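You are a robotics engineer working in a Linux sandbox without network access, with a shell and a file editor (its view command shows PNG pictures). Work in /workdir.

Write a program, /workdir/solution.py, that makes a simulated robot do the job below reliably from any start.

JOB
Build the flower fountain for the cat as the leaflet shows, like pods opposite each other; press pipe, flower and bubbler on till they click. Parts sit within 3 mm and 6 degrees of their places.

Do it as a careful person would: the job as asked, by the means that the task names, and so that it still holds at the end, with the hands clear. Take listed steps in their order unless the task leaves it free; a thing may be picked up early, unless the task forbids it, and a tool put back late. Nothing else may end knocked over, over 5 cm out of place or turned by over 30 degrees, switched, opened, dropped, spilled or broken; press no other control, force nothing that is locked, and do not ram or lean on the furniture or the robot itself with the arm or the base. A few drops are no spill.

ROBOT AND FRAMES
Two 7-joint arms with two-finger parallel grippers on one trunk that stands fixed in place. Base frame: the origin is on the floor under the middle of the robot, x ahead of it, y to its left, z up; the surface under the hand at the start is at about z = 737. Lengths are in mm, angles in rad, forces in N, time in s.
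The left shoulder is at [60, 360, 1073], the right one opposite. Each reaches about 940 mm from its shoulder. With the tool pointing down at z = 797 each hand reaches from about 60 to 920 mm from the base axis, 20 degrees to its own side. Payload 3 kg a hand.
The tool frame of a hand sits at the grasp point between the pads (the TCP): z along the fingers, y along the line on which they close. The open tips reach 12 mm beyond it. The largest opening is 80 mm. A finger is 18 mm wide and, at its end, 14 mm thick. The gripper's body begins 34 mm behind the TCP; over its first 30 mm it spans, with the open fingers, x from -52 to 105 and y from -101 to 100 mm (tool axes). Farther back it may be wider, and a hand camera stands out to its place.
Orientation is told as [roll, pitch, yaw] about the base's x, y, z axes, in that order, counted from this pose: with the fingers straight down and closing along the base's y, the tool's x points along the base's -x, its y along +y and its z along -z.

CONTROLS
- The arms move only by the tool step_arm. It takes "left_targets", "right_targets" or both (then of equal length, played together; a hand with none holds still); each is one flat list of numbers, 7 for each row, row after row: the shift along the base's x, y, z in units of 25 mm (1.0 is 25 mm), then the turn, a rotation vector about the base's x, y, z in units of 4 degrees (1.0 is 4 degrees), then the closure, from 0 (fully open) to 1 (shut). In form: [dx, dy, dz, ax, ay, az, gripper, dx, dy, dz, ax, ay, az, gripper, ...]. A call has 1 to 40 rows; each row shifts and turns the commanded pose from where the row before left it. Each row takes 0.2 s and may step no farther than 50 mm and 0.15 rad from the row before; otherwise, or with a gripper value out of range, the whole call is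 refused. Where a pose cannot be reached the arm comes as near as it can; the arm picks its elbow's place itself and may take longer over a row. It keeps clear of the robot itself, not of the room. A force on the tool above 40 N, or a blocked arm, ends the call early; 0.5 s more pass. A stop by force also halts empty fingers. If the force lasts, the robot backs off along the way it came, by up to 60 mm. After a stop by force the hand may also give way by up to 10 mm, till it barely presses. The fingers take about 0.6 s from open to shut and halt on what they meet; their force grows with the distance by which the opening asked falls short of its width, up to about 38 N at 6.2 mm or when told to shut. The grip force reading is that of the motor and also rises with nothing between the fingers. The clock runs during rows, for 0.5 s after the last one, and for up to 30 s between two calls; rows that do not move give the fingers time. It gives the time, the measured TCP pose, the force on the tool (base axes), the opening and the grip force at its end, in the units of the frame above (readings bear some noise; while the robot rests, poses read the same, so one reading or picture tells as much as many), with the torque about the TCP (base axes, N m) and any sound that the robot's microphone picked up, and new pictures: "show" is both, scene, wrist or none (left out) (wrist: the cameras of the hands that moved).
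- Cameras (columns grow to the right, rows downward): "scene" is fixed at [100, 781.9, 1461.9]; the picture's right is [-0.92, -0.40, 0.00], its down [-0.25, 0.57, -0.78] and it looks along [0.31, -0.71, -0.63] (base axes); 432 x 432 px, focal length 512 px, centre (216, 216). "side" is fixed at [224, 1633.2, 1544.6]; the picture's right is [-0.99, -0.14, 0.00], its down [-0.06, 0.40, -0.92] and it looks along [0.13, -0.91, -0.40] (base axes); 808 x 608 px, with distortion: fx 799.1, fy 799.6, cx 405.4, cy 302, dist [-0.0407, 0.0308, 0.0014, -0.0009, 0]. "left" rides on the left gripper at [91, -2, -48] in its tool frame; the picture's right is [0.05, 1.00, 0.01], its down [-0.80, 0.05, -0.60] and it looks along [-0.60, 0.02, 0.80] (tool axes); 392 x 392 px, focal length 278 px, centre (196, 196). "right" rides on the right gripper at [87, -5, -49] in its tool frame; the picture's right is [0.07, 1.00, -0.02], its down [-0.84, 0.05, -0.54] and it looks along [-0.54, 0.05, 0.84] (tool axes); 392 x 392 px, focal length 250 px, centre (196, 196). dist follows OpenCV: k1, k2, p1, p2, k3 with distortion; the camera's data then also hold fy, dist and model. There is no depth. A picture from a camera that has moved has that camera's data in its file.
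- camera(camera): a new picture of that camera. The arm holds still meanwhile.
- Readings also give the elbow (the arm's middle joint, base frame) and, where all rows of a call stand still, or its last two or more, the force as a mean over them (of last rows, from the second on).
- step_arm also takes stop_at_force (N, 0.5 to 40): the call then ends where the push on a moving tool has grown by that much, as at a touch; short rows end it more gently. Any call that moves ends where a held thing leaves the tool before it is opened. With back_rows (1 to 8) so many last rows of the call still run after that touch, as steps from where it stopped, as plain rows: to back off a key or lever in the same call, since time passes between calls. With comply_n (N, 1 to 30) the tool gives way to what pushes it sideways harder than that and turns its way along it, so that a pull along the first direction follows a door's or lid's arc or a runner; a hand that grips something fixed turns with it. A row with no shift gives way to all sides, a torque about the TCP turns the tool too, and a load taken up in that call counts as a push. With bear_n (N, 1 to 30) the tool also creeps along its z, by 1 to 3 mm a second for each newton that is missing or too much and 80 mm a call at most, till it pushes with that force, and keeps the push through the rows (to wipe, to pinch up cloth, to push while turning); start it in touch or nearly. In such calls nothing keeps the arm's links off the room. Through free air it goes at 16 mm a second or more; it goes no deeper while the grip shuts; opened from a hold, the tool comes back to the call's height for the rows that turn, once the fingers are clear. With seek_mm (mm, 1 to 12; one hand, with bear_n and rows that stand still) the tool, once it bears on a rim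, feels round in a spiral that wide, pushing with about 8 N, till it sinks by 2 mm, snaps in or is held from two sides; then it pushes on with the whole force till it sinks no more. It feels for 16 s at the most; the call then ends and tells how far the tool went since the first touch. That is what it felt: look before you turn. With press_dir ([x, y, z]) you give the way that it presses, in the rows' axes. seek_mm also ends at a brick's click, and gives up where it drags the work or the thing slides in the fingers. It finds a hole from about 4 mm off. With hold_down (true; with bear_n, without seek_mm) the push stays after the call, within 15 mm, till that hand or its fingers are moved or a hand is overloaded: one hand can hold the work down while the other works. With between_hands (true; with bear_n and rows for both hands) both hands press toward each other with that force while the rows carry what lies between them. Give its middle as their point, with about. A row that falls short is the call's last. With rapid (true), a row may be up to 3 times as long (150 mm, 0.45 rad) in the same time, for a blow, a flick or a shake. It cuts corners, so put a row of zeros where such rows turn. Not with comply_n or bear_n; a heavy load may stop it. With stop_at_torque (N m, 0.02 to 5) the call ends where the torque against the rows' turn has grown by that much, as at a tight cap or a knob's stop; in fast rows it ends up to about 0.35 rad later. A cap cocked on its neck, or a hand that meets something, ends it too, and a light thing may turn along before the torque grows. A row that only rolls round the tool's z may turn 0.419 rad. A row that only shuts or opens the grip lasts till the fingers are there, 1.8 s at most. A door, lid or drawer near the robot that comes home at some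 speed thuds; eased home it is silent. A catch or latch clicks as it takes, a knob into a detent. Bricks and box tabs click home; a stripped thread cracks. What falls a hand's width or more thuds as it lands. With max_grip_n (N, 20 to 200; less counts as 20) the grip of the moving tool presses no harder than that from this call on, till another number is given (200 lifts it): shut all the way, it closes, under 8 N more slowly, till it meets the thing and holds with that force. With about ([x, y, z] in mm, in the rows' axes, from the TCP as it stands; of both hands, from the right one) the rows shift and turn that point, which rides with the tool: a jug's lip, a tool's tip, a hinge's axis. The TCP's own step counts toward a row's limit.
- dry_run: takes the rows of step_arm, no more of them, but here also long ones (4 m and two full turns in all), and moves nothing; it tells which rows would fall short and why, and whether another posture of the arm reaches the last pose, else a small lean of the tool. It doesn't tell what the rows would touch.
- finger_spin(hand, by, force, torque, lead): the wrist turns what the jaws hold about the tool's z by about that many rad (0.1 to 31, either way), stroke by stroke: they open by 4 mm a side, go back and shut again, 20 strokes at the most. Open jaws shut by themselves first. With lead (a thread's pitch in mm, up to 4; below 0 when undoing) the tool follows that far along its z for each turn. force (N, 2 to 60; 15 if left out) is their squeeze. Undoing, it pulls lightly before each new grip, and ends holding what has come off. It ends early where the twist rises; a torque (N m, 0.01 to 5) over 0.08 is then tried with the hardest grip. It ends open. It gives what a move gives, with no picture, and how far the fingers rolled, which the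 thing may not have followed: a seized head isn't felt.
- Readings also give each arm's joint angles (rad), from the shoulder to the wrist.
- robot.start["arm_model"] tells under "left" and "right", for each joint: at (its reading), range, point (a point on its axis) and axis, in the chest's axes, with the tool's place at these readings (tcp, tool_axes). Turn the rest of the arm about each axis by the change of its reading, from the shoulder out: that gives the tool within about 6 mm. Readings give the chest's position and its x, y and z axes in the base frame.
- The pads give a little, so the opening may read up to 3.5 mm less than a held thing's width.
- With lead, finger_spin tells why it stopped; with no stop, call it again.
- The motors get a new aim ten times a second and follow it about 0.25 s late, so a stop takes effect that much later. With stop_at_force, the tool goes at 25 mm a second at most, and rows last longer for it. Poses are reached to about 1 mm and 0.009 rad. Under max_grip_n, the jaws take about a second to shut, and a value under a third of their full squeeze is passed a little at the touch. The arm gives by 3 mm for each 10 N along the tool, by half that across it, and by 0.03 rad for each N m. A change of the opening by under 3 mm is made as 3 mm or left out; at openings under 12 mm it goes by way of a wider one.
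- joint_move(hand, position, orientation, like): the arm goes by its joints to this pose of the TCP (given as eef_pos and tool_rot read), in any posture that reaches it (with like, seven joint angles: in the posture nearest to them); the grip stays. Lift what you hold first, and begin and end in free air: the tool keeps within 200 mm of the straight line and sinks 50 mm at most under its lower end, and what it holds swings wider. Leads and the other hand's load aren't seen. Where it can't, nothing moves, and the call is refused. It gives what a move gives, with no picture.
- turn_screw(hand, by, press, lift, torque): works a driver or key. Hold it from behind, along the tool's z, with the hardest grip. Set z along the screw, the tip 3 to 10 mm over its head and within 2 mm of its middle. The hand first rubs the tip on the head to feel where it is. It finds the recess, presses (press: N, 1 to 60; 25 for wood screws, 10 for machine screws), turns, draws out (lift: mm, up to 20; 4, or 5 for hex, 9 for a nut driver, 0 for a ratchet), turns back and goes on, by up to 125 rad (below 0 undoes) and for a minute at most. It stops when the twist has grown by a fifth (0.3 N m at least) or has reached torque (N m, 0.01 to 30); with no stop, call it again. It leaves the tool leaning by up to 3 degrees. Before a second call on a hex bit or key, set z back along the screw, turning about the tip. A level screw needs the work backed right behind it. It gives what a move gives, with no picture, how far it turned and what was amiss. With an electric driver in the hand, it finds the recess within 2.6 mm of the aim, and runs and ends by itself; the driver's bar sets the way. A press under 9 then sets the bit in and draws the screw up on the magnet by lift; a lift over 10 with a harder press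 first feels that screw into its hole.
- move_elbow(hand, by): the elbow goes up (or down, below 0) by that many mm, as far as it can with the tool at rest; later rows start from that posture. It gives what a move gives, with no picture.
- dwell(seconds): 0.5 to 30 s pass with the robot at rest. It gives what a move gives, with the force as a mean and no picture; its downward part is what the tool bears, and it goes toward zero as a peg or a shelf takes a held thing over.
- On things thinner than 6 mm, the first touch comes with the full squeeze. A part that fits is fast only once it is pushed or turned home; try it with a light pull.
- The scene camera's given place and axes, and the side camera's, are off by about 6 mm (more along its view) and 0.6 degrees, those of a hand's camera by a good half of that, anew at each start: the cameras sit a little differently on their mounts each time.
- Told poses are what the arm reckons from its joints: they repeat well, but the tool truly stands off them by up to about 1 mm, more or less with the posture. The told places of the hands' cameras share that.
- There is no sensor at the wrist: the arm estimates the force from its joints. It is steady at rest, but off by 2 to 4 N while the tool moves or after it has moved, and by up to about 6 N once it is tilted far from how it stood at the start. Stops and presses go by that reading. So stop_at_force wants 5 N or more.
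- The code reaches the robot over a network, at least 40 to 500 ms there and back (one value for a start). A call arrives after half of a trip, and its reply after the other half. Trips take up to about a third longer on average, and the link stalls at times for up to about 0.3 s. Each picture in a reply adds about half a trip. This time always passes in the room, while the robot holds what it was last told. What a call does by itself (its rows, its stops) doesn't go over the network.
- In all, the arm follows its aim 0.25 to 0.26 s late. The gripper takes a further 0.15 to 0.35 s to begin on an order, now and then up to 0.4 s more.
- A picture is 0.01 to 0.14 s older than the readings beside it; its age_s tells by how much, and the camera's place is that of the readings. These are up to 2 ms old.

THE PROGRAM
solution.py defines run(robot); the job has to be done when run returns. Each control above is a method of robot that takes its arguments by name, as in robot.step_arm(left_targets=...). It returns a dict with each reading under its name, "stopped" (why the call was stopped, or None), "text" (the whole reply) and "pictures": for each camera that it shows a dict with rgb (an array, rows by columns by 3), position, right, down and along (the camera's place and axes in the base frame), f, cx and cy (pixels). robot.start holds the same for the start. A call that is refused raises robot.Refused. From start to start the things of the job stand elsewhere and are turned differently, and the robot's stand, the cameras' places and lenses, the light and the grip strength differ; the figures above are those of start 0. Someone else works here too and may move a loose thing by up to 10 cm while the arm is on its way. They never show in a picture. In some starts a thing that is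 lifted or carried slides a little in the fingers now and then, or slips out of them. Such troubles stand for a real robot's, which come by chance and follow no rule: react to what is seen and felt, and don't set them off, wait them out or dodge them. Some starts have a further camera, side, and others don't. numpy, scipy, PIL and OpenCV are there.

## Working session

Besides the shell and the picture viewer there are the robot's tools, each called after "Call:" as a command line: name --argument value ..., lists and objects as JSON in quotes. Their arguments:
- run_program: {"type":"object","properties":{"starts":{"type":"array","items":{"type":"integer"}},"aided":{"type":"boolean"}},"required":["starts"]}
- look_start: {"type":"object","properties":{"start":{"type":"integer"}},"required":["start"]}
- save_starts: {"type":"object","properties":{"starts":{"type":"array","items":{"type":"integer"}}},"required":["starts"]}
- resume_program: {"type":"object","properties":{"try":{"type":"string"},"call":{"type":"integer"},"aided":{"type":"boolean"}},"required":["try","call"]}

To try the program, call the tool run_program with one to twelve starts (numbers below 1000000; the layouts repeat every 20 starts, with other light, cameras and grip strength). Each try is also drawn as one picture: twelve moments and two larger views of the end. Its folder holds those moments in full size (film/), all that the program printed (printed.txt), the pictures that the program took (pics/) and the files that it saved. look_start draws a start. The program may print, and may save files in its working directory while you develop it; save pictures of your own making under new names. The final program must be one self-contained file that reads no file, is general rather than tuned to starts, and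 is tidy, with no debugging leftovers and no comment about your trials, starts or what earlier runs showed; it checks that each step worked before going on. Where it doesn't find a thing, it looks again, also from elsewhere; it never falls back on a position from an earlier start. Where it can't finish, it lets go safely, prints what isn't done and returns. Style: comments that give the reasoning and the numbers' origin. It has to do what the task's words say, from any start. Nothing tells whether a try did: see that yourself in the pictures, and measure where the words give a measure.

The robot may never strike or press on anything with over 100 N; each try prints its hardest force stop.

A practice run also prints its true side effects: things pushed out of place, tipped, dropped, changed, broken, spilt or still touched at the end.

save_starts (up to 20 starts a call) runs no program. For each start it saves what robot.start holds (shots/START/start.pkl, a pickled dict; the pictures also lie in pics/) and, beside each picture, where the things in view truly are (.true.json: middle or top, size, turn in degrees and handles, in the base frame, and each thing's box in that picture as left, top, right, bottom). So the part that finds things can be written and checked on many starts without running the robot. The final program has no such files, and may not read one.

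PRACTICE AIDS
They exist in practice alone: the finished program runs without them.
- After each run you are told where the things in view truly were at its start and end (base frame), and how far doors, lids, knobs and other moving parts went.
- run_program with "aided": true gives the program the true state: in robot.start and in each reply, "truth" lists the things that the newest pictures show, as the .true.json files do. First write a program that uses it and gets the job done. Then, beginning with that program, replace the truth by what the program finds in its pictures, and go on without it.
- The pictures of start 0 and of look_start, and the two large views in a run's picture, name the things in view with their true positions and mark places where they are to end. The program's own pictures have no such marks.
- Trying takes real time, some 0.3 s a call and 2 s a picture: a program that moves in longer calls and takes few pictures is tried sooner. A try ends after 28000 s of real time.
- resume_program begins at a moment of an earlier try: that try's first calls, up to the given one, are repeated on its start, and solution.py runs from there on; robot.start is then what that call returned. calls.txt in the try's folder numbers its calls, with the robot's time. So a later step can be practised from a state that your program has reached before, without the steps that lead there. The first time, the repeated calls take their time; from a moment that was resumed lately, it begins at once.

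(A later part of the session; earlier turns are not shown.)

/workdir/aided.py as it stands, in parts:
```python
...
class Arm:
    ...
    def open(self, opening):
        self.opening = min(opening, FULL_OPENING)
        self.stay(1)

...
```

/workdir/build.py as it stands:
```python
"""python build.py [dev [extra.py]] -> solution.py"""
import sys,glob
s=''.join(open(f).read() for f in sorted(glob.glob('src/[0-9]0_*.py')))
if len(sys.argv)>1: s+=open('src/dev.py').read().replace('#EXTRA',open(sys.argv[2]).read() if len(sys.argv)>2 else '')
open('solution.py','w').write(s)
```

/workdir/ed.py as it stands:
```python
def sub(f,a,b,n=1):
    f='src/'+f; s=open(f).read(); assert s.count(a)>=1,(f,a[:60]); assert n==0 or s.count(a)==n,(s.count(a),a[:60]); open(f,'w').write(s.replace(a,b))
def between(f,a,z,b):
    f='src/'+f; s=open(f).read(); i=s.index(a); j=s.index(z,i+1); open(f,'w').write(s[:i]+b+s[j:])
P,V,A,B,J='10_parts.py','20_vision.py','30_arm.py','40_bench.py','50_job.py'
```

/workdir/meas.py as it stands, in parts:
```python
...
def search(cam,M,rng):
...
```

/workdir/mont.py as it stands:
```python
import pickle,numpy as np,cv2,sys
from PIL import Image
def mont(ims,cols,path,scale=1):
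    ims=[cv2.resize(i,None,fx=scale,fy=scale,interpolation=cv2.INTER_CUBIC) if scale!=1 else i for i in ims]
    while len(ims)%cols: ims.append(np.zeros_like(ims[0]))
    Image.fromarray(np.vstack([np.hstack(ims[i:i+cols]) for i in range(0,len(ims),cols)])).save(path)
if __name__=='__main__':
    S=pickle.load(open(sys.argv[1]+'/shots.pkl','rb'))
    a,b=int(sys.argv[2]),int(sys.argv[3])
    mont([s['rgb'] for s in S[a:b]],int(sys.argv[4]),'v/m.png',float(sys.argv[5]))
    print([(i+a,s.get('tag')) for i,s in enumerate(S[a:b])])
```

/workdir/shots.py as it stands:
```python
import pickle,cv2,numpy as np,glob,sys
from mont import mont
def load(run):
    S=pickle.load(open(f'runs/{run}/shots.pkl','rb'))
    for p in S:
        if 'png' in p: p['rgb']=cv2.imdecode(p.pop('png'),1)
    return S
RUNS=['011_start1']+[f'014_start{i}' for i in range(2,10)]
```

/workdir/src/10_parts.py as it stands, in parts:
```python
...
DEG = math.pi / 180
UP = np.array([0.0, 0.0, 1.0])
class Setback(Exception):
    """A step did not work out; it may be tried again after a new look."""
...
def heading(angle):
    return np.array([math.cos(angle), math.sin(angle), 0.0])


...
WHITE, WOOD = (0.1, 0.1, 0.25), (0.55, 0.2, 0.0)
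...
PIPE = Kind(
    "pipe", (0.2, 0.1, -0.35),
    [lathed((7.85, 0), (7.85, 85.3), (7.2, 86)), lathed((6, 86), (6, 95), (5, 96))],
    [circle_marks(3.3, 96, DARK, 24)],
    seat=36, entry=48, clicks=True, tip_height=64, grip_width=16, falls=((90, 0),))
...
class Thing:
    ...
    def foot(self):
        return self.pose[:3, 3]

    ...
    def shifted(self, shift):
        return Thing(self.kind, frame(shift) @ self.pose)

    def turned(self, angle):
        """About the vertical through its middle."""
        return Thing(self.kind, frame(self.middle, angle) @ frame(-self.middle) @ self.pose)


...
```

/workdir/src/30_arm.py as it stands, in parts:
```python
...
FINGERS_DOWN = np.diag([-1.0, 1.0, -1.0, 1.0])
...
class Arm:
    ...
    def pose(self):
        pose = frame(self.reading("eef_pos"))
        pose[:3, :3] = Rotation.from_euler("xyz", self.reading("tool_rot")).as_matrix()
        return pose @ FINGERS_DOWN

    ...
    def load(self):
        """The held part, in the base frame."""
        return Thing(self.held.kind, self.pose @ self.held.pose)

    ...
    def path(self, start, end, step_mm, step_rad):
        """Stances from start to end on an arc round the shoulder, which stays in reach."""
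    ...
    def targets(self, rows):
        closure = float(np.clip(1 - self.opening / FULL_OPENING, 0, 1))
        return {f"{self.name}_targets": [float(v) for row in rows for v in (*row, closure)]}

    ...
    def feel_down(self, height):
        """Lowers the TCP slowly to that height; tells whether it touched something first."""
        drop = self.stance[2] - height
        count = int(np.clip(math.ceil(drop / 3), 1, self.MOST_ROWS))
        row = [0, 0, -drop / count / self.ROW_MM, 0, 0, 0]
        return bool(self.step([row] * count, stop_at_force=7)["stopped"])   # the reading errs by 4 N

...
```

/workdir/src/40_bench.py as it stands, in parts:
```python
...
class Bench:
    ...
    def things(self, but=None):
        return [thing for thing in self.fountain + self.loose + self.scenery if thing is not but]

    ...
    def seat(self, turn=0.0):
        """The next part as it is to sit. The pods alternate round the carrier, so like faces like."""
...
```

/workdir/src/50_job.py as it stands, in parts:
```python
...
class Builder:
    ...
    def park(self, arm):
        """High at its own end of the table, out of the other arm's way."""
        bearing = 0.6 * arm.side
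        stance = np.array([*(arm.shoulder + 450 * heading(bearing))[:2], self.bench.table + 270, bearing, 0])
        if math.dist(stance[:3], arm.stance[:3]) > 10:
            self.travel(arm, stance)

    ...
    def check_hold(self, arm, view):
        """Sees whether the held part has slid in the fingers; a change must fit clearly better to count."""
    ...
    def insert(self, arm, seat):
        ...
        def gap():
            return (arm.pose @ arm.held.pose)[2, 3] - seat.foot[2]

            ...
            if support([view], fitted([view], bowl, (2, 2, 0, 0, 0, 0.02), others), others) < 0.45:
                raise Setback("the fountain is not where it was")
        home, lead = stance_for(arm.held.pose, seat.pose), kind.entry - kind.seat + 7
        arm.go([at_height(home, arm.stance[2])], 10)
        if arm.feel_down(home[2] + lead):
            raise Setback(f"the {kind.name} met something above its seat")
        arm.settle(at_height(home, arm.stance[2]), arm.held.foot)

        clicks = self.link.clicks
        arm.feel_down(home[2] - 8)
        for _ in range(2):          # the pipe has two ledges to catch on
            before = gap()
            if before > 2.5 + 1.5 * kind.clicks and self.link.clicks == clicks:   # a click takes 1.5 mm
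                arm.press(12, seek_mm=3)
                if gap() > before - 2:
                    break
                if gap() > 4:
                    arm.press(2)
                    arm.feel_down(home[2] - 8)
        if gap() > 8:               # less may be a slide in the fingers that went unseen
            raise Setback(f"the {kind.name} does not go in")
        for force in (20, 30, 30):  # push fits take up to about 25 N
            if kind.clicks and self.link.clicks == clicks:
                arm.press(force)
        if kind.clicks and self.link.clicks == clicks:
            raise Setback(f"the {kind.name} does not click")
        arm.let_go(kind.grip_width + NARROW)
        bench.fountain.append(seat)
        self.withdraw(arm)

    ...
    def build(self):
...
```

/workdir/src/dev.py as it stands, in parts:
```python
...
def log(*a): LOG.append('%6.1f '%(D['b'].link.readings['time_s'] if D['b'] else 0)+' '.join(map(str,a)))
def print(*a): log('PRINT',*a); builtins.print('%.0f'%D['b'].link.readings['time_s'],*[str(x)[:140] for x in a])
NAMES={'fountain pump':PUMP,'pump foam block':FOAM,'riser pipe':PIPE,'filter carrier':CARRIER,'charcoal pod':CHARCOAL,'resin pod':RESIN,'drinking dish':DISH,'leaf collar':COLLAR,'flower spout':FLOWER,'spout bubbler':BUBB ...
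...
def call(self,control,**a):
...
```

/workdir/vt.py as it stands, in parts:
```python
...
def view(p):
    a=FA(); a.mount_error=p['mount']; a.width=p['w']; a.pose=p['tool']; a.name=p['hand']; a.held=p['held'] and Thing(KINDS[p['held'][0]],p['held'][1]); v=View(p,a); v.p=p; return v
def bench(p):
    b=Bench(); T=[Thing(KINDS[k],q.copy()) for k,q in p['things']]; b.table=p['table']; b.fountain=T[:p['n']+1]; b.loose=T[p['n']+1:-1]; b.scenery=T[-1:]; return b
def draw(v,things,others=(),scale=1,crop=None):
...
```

```bash
cd /workdir && cat > a.py <<'E'
from vt import *
S=load('017_start104'); last=None
for i,p in enumerate(S):
    d={t['name']:t for t in p['truth']}
    if 'filter carrier' in d and p['n']>=4:
        c=(d['filter carrier']['yaw'], d.get('fountain basin',{}).get('yaw'))
        if c!=last: print(i,p['tag'],p['n'],round(p['t']),c)
        last=c
I=[]
for r in [100,101,103,104,105,107,109,110]:
    S=load(f'017_start{r}')
    for p in S:
        if p['tag']=='insert' and p['held'][0]=='pipe':
            v=view(p); t=Thing(PIPE,p['tool']@p['held'][1]); I.append(draw(v,[t],bench(p).things(),1)[60:,40:350])
mont(I,4,'v/m.png')
E
python a.py; grep -E "SUP (pick_up|check_hold).* pipe" runs/017*/log.txt | cut -c14-110 | awk 'NR%5!=0 && NR%5!=4'; grep -E "pipe err" runs/017_start107/log.txt | head -3
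```

```text
47 try_step 4 382 (-175.0, -81.0)
50 insert 4 409 (99.0, -81.0)
58 confirm 6 513 (102.0, -82.0)
64 survey 6 573 (102.0, None)
65 survey 6 578 (102.0, -82.0)
67 survey 6 587 (102.0, None)
69 survey 6 595 (102.0, -82.0)
71 survey 6 603 (102.0, None)
72 examine 6 620 (102.0, -82.0)
87 pick_up 7 736 (102.0, None)
88 insert 7 756 (102.0, -82.0)
t100/log.txt: 273.7     SUP pick_up 0.79 pipe err [-0.8  0.4  5.3] dyaw 0.0 tilt 0/0
t100/log.txt: 278.5     SUP pick_up 0.72 pipe err [-0.3 -0.   0.6] dyaw 0.0 tilt 0/0
t100/log.txt: 293.4     SUP check_hold 0.41 pipe err [-0.3  0.4  0.5] dyaw 0.0 tilt 0/0
t101/log.txt: 268.9     SUP pick_up 0.79 pipe err [ 1.  -0.3 -4.6] dyaw 0.0 tilt 0/0
t101/log.txt: 271.0     SUP pick_up 0.69 pipe err [ 1.1  0.2 -1.5] dyaw 0.0 tilt 0/0
t101/log.txt: 285.1     SUP check_hold 0.23 pipe err [ 1.   0.8 -1.3] dyaw -0.0 tilt 1/1
t103/log.txt: 339.9     SUP pick_up 0.82 pipe err [ 0.8 -0.1 -0.3] dyaw -0.0 tilt 0/0
t103/log.txt: 343.4     SUP pick_up 0.91 pipe err [ 0.6 -0.1  0.4] dyaw -0.0 tilt 0/0
t103/log.txt: 357.5     SUP check_hold 0.48 pipe err [ 1.4 -0.1  0.3] dyaw -0.0 tilt 0/0
t104/log.txt: 338.8     SUP pick_up 0.73 pipe err [-0.3 -0.4 -1.4] dyaw 0.0 tilt 0/0
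t104/log.txt: 342.1     SUP pick_up 0.76 pipe err [-0.5 -0.3  0.2] dyaw 0.0 tilt 0/0
t104/log.txt: 357.1     SUP check_hold 0.43 pipe err [-0.5 -0.5 -0.2] dyaw 0.0 tilt 1/1
t105/log.txt: 367.4     SUP pick_up 0.87 pipe err [0.6 0.3 0.2] dyaw 0.0 tilt 0/0
t105/log.txt: 370.0     SUP pick_up 0.86 pipe err [0.5 0.4 1.3] dyaw 0.0 tilt 0/0
t105/log.txt: 381.7     SUP check_hold 0.31 pipe err [0.5 0.3 1.4] dyaw 0.0 tilt 0/0
t106/log.txt: 355.9     SUP pick_up 0.78 pipe err [ 0.3 -0.1 -0.5] dyaw 0.0 tilt 0/0
t106/log.txt: 359.3     SUP pick_up 0.76 pipe err [ 0.3 -0.1 -0.3] dyaw 0.0 tilt 0/0
t106/log.txt: 372.9     SUP check_hold 0.67 pipe err [-0.1  0.2 -0.6] dyaw 0.0 tilt 0/0
t107/log.txt: 304.0     SUP pick_up 0.75 pipe err [ 0.6  1.9 -5.6] dyaw -0.0 tilt 0/0
t107/log.txt: 306.9     SUP pick_up 0.90 pipe err [ 0.1  0.7 -0.3] dyaw -0.0 tilt 0/0
t107/log.txt: 322.4     SUP check_hold 0.37 pipe err [ 0.3  0.2 -0.4] dyaw 0.0 tilt 0/0
t109/log.txt: 285.2     SUP pick_up 0.90 pipe err [ 0.1  1.  -4.4] dyaw -0.0 tilt 0/0
t109/log.txt: 287.5     SUP pick_up 0.78 pipe err [-0.1  0.8 -0.5] dyaw -0.0 tilt 0/0
t109/log.txt: 300.8     SUP check_hold 0.51 pipe err [ 0.3  1.  -1.3] dyaw 0.0 tilt 0/1
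t110/log.txt: 294.7     SUP pick_up 0.74 pipe err [ 0.2  0.1 -1.2] dyaw -0.0 tilt 0/0
t110/log.txt: 296.9     SUP pick_up 0.79 pipe err [ 0.4 -0.  -1.3] dyaw -0.0 tilt 0/0
t110/log.txt: 311.5     SUP check_hold 0.43 pipe err [-0.4 -0.4 -1.3] dyaw -0.0 tilt 0/0
t111/log.txt: 302.1     SUP pick_up 0.87 pipe err [ 0.1  0.6 -4. ] dyaw 0.0 tilt 0/0
t111/log.txt: 307.5     SUP pick_up 0.84 pipe err [-0.1  0.6 -1.1] dyaw 0.0 tilt 0/0
t111/log.txt: 324.2     SUP check_hold 0.50 pipe err [-0.8  1.  -1.1] dyaw 0.0 tilt 0/0
 107.2      pipe err [ 4.2  0.4 -5.6] dyaw -0.0 tilt 0/0
 304.0     SUP pick_up 0.75 pipe err [ 0.6  1.9 -5.6] dyaw -0.0 tilt 0/0
 306.9     SUP pick_up 0.90 pipe err [ 0.1  0.7 -0.3] dyaw -0.0 tilt 0/0
```

View /workdir/v/m.png

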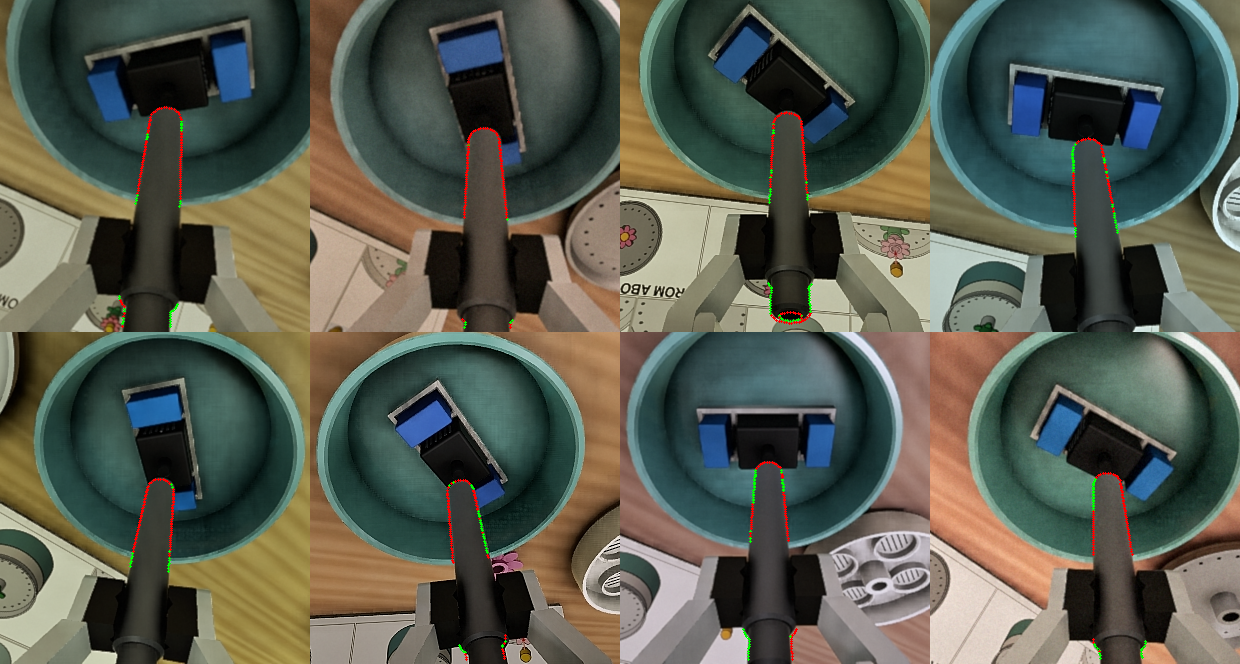

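```bash
cd /workdir && awk '$1>=454 && $1<=510' runs/017_start104/log.txt | grep -v shot | cut -c1-250; grep -h "seek_mm" runs/017*/log.txt | sed 's/.*since the first touch//' | cut -c1-150 | sed 's/stopped in row . (.* hand)://' | awk '{$1="";print}' | sed 's/\[.*\]\x27,//' | sort | uniq -c | sort -rn | head
cat > a.py <<'E'
from vt import *
import collections
R=collections.defaultdict(list)
class BB(Builder):
    def __init__(s): pass
rng=np.random.default_rng(0)
for r in [100,101,103,104,105,106,107,109,110,111]:
    S=load(f'017_start{r}')
    for p in S:
        if p['tag']=='insert':
            b=BB(); b.bench=bench(p); v=view(p); a=v.arm; k=a.held.kind
            ax=a.pose@FINGERS_DOWN; a.stance=np.array([*a.pose[:3,3],math.atan2(-ax[0,1],ax[1,1]),0])
            b.check_hold(a,v); ref=Thing(k,a.pose@a.held.pose); row=[]
            for tint in (k.tint,WOOD):
                old=k.tint; k.tint=tint
                for dz in (0,2.5,5):
                    a.held=Thing(k,np.linalg.inv(a.pose)@ref.shifted(UP*dz).turned(dz*DEG*(k.symmetry>0)).pose); b.check_hold(a,v)
                    e=(a.pose@a.held.pose)[:3,3]-ref.foot; row+=[np.hypot(*e[:2]),abs(e[2])]
                k.tint=old
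            R[k.name].append(row)
for k,v in R.items(): v=np.array(v); print(f'{k[:10]:10}',v.max(0),(v[:,1::2]>1.5).sum(0),len(v))
E
python a.py
```

```text
 454.1     SUP sight_fountain 0.94 filter carrier err [0.3 0.1 0.2] dyaw -0.0 tilt 0/0
 458.8     SUP pick_up 0.99 charcoal pod err [-0.2  0.1  0.2] dyaw 0.0 tilt 0/0
 462.9     SUP pick_up 0.95 charcoal pod err [-0.1  0.1 -0.4] dyaw 0.0 tilt 0/0
 470.8    left {'stop_at_force': 7} [408.1, -176.1, 760.6] F [-1.4, -1.4, 0.2] w 52.9 
 472.9    left {'max_grip_n': 200} [408.0, -176.1, 760.7] F [-1.6, -1.5, 0.2] w 38.7 
 474.4   SEAT [646.1 -46.2 793.2] home z 816.3
 479.9     SUP check_hold 0.97 charcoal pod err [-0.3  0.4 -0.7] dyaw 0.0 tilt 0/0
 479.9     SUP check_hold 0.97 charcoal pod err [-0.3  0.4 -0.7] dyaw 0.0 tilt 0/0
 479.9     SUP check_hold 0.98 charcoal pod err [ 0.   0.1 -0.9] dyaw 0.0 tilt 0/0
 479.9     SUP insert 0.93 filter carrier err [ 0.2 -0.2  0.2] dyaw 0.0 tilt 0/0
 487.9    left {'stop_at_force': 7} [645.7, -46.7, 831.7] F [-1.2, -2.5, -0.4] w 38.7 
 494.6    left {'stop_at_force': 7} [646.3, -46.6, 821.6] F [-2.8, -2.0, 0.0] w 38.7 ['touch']
 504.7    left {'bear_n': 12, 'seek_mm': 3} [649.6, -43.3, 815.3] F [-2.3, -0.8, -0.9] w 38.7 ['the left tool went since the first touch: [2.9, 3.1, -0.2]', 'stopped in row 4 (left hand): it sank and bears again, or is held from two sides; the comman
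      2   ' it sank and bears again, or is held from two sides; the commanded pose is now the measured']
      2   ' it sank and bears again, or is held from two sides; the commanded pose is now the measure']
      1  [0.4, -2.5, -0.4]']
pump       [0.  0.  1.2 0.5 1.2 0.5 0.  0.  0.8 0.6 0.8 0.6] [0 0 0 0 0 0] 10
foam block [0.  0.  0.1 2.5 4.9 4.2 0.  0.  0.1 2.5 5.2 4.2] [0 1 1 0 1 1] 20
pipe       [0.  0.  0.1 2.5 0.1 5.  0.  0.  0.1 2.5 0.2 5. ] [0 8 7 0 7 5] 10
filter car [0.  0.  0.6 0.5 0.6 0.5 0.  0.  0.6 0.5 0.6 0.5] [0 0 0 0 0 0] 10
charcoal p [0.  0.  1.6 0.5 1.6 0.5 0.  0.  1.6 0.5 1.6 0.5] [0 0 0 0 0 0] 20
resin pod  [0.  0.  1.8 1.  1.8 1.  0.  0.  1.8 1.  1.8 1. ] [0 0 0 0 0 0] 20
drinking d [0.  0.  0.3 0.7 0.4 0.7 0.  0.  0.3 0.7 0.4 0.7] [0 0 0 0 0 0] 10
leaf colla [0.  0.  0.2 0.7 0.2 0.7 0.  0.  0.2 0.7 0.2 0.7] [0 0 0 0 0 0] 10
flower     [0.  0.  0.3 0.6 0.3 0.6 0.  0.  0.3 0.6 0.3 0.6] [0 0 0 0 0 0] 10
bubbler    [0.  0.  1.4 1.6 1.4 1.6 0.  0.  1.4 1.6 1.3 1.6] [0 1 1 0 1 1] 10
```

```bash
cd /workdir && cat > ins.py <<'E'
"""python ins.py RUNPREFIX..: gaps at touch / after presses per kind"""
import sys,glob,re,collections
R=collections.defaultdict(list)
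for pre in sys.argv[1:]:
  for f in sorted(glob.glob(f'runs/{pre}*/log.txt')):
    r=f.split('/')[1].split('start')[1]; cur=None
    for l in open(f):
        m=re.search(r'PLAN (.*?) (left|right)',l)
        if m: kind=m[1]; cur=None
        if 'PRINT' in l and cur is not None: cur.append('!'*('again' in l)); cur=None
        m=re.search(r'home z ([\d.]+)',l)
        if m: home=float(m[1]); cur=[]; R[kind].append((r,cur))
        m=re.search(r'(\{.*?\}) \[.*?, .*?, (.*?)\] F',l)
        if m and cur is not None:
            o=eval(m[1]); g=float(m[2])-home
            if 'stop_at_force' in o and 'touch' in l: cur.append('%.1f'%g)
            elif o.get('bear_n',0)>2: cur.append(('S' if 'seek_mm' in o else 'p%d'%o['bear_n'])+('*' if 'snap' in l else ':%.1f'%g))
for k,v in R.items():
    print(k[:8],' '.join(('/'.join(filter(None,c))+(f'({r})' if any(x[:1] in('S','!') or x[:3]=='p12' for x in c) else '')) for r,c in v))
E
python ins.py 016 017
```

```text
pump -0.3 -0.2 -0.1 -0.2 -0.2 -0.2 0.1 -0.4 0.1 0.1 0.8 -0.3 -1.4 -0.9
foam blo -0.6 -1.0 -0.6/!(2) 0.1 4.0/S:-3.5(5) 0.3/!(5) -0.1 -0.4 -0.2 0.0 -0.1 0.1 0.3 -0.1 -0.7 -0.5 -0.4 -0.6 0.0 -0.4 -0.2 0.0 6.0/S:-0.2(109) -0.7 0.2 -1.4 -0.2 -0.5
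pipe 1.0/p20:0.5/p30* 1.2/p20:0.7/p30* 0.8/p20:0.6/p30* 0.7/p20:0.2/p30* 1.6/p20:1.3/p30* 0.2/p20:-0.2/p30* 0.8/p20:0.2/p30* 1.3/p20:0.5/p30* 2.1/p20* 1.4/p20* 1.3/p20:0.8/p30* 1.0/p20:0.6/p30* 1.5/p20:1.2/p30* 0.7/p20:0.3/p30*
filter c -0.4 0.0 0.2 0.2 0.3 -0.1 -0.2 1.0 0.4 0.1 -0.6 -0.3 0.7 0.4
charcoal -0.5 -1.0/!(15) -0.3 -0.6 0.1/!(5) -0.2/!(8) 8.0/S:0.9(8) 0.1 -0.3 -0.5 0.3 0.0 -0.1 0.5 5.3/S:-1.0(104) -0.1 -0.4 -0.3 -0.2 -0.2 0.4 0.5 -0.7 7.0/S:-0.3(109) -0.3 0.5 0.0 5.7/S:-0.7(111)
resin po -0.1 0.1 0.2 -0.1 -0.7 0.0 -0.2 0.0 0.5 0.1 -0.4 !(104) 0.5 -0.1 -0.1 -0.3 0.0 0.5 0.6 0.1 -0.8 0.1 -0.8 -0.7 0.1 0.0
drinking -0.3 -0.6 0.3 -0.4 -0.3 0.3 -0.1 -0.8 -0.7 -1.0 -0.7 -0.6
leaf col 0.1 0.9 0.1 4.9 0.1 -0.3 0.8 -0.1 -0.2 -0.4 -0.6 0.2
flower 7.7/S:1.2/p20*(2) 7.0/S:0.9/p20*(8) 1.5/p20* 1.1/p20* 1.2/p20* 1.3/p20:0.8/p30* 1.7/p20:1.3/p30* 7.7/S:1.0/p20*(106) 1.4/p20* 0.7/p20:0.0/p30* 2.1/p20* 1.2/p20*
bubbler 2.4/p20* 1.4/p20* 1.9/p20* 2.3/p20:1.1/p30* 2.0/p20* 2.1/p20* 1.6/p20:1.0/p30* !(106) 1.8/p20* 1.7/p20* 1.3/p20* 1.3/p20:0.8/p30* 2.7/p20:2.2/p30*
```

```bash
cd /workdir && cat > mv.py <<'E'
"""python mv.py RUN..: when did things jump while not held"""
import pickle,sys,glob,math,numpy as np
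for pre in sys.argv[1:]:
  for f in sorted(glob.glob(f'runs/{pre}*/shots.pkl')):
    S=pickle.load(open(f,'rb')); seen={}; handled=set()
    for i,p in enumerate(S):
        for t in p['truth']:
            c=t['centre']; L=seen.setdefault(t['name'],[])
            near=[e for e in L if math.dist(e[0],c)<15]
            if near: near[0][1]=i; continue
            old=[e for e in L if 30<math.dist(e[0],c)<105 and abs(e[0][2]-c[2])<2 and c[2]<p['table']+(60 if 'pipe' in t['name'] else 30) and e[1]<i]
            if old and i>8: print(f.split('/')[1],t['name'],'%.0f'%math.dist(old[0][0],c),'last',old[0][1],S[old[0][1]]['tag'],S[old[0][1]]['n'],'%.0f'%S[old[0][1]]['t'],'new',i,p['tag'],p['n'],'%.0f'%p['t'],'tcp dist %.0f'%math.dist(p['tool'][:3,3],old[0][0]))
            L.append([c,i])
E
python mv.py 016 017
```

```text
016_start2 filter carrier 83 last 56 confirm 3 404 new 57 confirm 3 407 tcp dist 179
016_start5 pump foam block 74 last 37 insert 2 211 new 38 confirm 3 224 tcp dist 100
017_start100 pump foam block 74 last 39 insert 2 242 new 40 confirm 3 257 tcp dist 119
017_start104 pump foam block 73 last 39 insert 2 288 new 40 confirm 3 308 tcp dist 128
017_start105 pump foam block 94 last 37 pick_up 2 228 new 38 pick_up 2 233 tcp dist 40
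017_start105 pump foam block 74 last 52 insert 2 333 new 53 confirm 3 350 tcp dist 127
017_start107 pump foam block 74 last 39 insert 2 261 new 40 confirm 3 277 tcp dist 118
017_start107 leaf collar 86 last 90 pick_up 10 707 new 91 pick_up 10 710 tcp dist 35
017_start110 resin pod 51 last 29 try_step 1 174 new 30 pick_up 1 182 tcp dist 69
017_start110 resin pod 88 last 29 try_step 1 174 new 31 pick_up 1 186 tcp dist 83
017_start110 pump foam block 74 last 39 insert 2 256 new 40 confirm 3 270 tcp dist 128
017_start111 pump foam block 74 last 39 insert 2 267 new 40 confirm 3 284 tcp dist 128
```

```bash
cd /workdir && cat > e.py <<'E'
from ed import *
between(J,"        clicks = self.link.clicks\n","        for force in (20, 30, 30)",'''        # Chamfers let a part sink up to 5 mm before it catches; a smaller gap is a slide in the
        # fingers that went unseen, or the 1.5 mm of a click. Seeking then would drag the fountain.
        clicks, caught = self.link.clicks, np.clip(kind.entry - kind.seat - 5, 2.5 + 1.5 * kind.clicks, 8)
        for _ in range(3):          # what goes over the pipe may catch on its top and on its shoulder
            arm.feel_down(home[2] - 8)
            before = gap()
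            for options in ({}, {"seek_mm": 3}):
                if gap() > max(caught, before - 2) and self.link.clicks == clicks:
                    arm.press(12, **options)
            if not caught < gap() < before - 2:
                break
            arm.press(2)
        if gap() > 9:
            raise Setback(f"the {kind.name} does not go in")
''')
sub(J,"return (arm.pose @ arm.held.pose)[2, 3] - seat.foot[2]","return arm.load.foot[2] - seat.foot[2]")
between(J,'''        """High at its own end''',"        if math.dist(stance[:3], arm.stance[:3]) > 10",'''        """High at its own end of the table, out of the other arm's way, with the camera facing the work."""
        x, y, _ = arm.shoulder + 450 * heading(0.6 * arm.side)
        stance = np.array([x, y, self.bench.table + 270, -1.0 * arm.side, 0])
''')
E
python e.py; cat > x_drop.py <<'E'
import random
DROP={}; _go=Arm.go; PDROP=0.45; ONLY=None
def go(self,stops,step_mm=45.0):
    b=D['b']; n=len(b.bench.fountain)
    if self.held and step_mm==28 and sys._getframe(2).f_code.co_name=='insert' and n not in DROP:
        rng=random.Random(str(b.link.robot.start['pictures']['left']['f'])+str(n)+str(b.link.robot.start['left_eef_pos'])); DROP[n]=1
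        if rng.random()<PDROP and (not ONLY or self.held.kind in ONLY):
            stances=[self.stance]
            for stop in stops: stances+=self.path(stances[-1],stop,step_mm,0.14)+[stop]
            d=np.cumsum([math.dist(a[:3],c[:3]) for a,c in zip(stances,stances[1:])]); k=int(np.searchsorted(d,rng.uniform(0.1,0.97)*min(d[-1],450)))
            rows=self.rows(stances[1:k+3][:40]); key=f'{self.name}_targets'; T=self.targets(rows[:-3])[key]
            self.opening=self.width+14; T+=self.targets(rows[-3:])[key]
            self.link.call('step_arm',**{key:T}); self.link.call('step_arm',**self.targets([[0]*6]*2)); part,self.held=self.load,None
            log('DROP',part.kind.name,part.foot-UP*b.bench.table,'fountain',b.bench.fountain[0].foot[:2])
            raise Setback(f'DROP {part.kind.name[:8]} z{part.foot[2]-b.bench.table:.0f}',upset=part)
    return _go(self,stops,step_mm)
Arm.go=go
_press=Arm.press
def press(self,force,**o):
    c=self.link.clicks
    for f in ((22,24,26,28,30) if force==30 else (force,)):
        if self.link.clicks==c: _press(self,f,**o)
Arm.press=press
E
sed -i "s/builtins.print('%.0f'%D\['b'\].link.readings\['time_s'\],\*\[str(x)\[:140\] for x in a\])/builtins.print('%.0f'%D['b'].link.readings['time_s'],*[str(x)[:140].replace('Looking again: ','') for x in a])/" src/dev.py
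python build.py dev x_drop.py; python -c "import solution"
```

```text
(no output)
```

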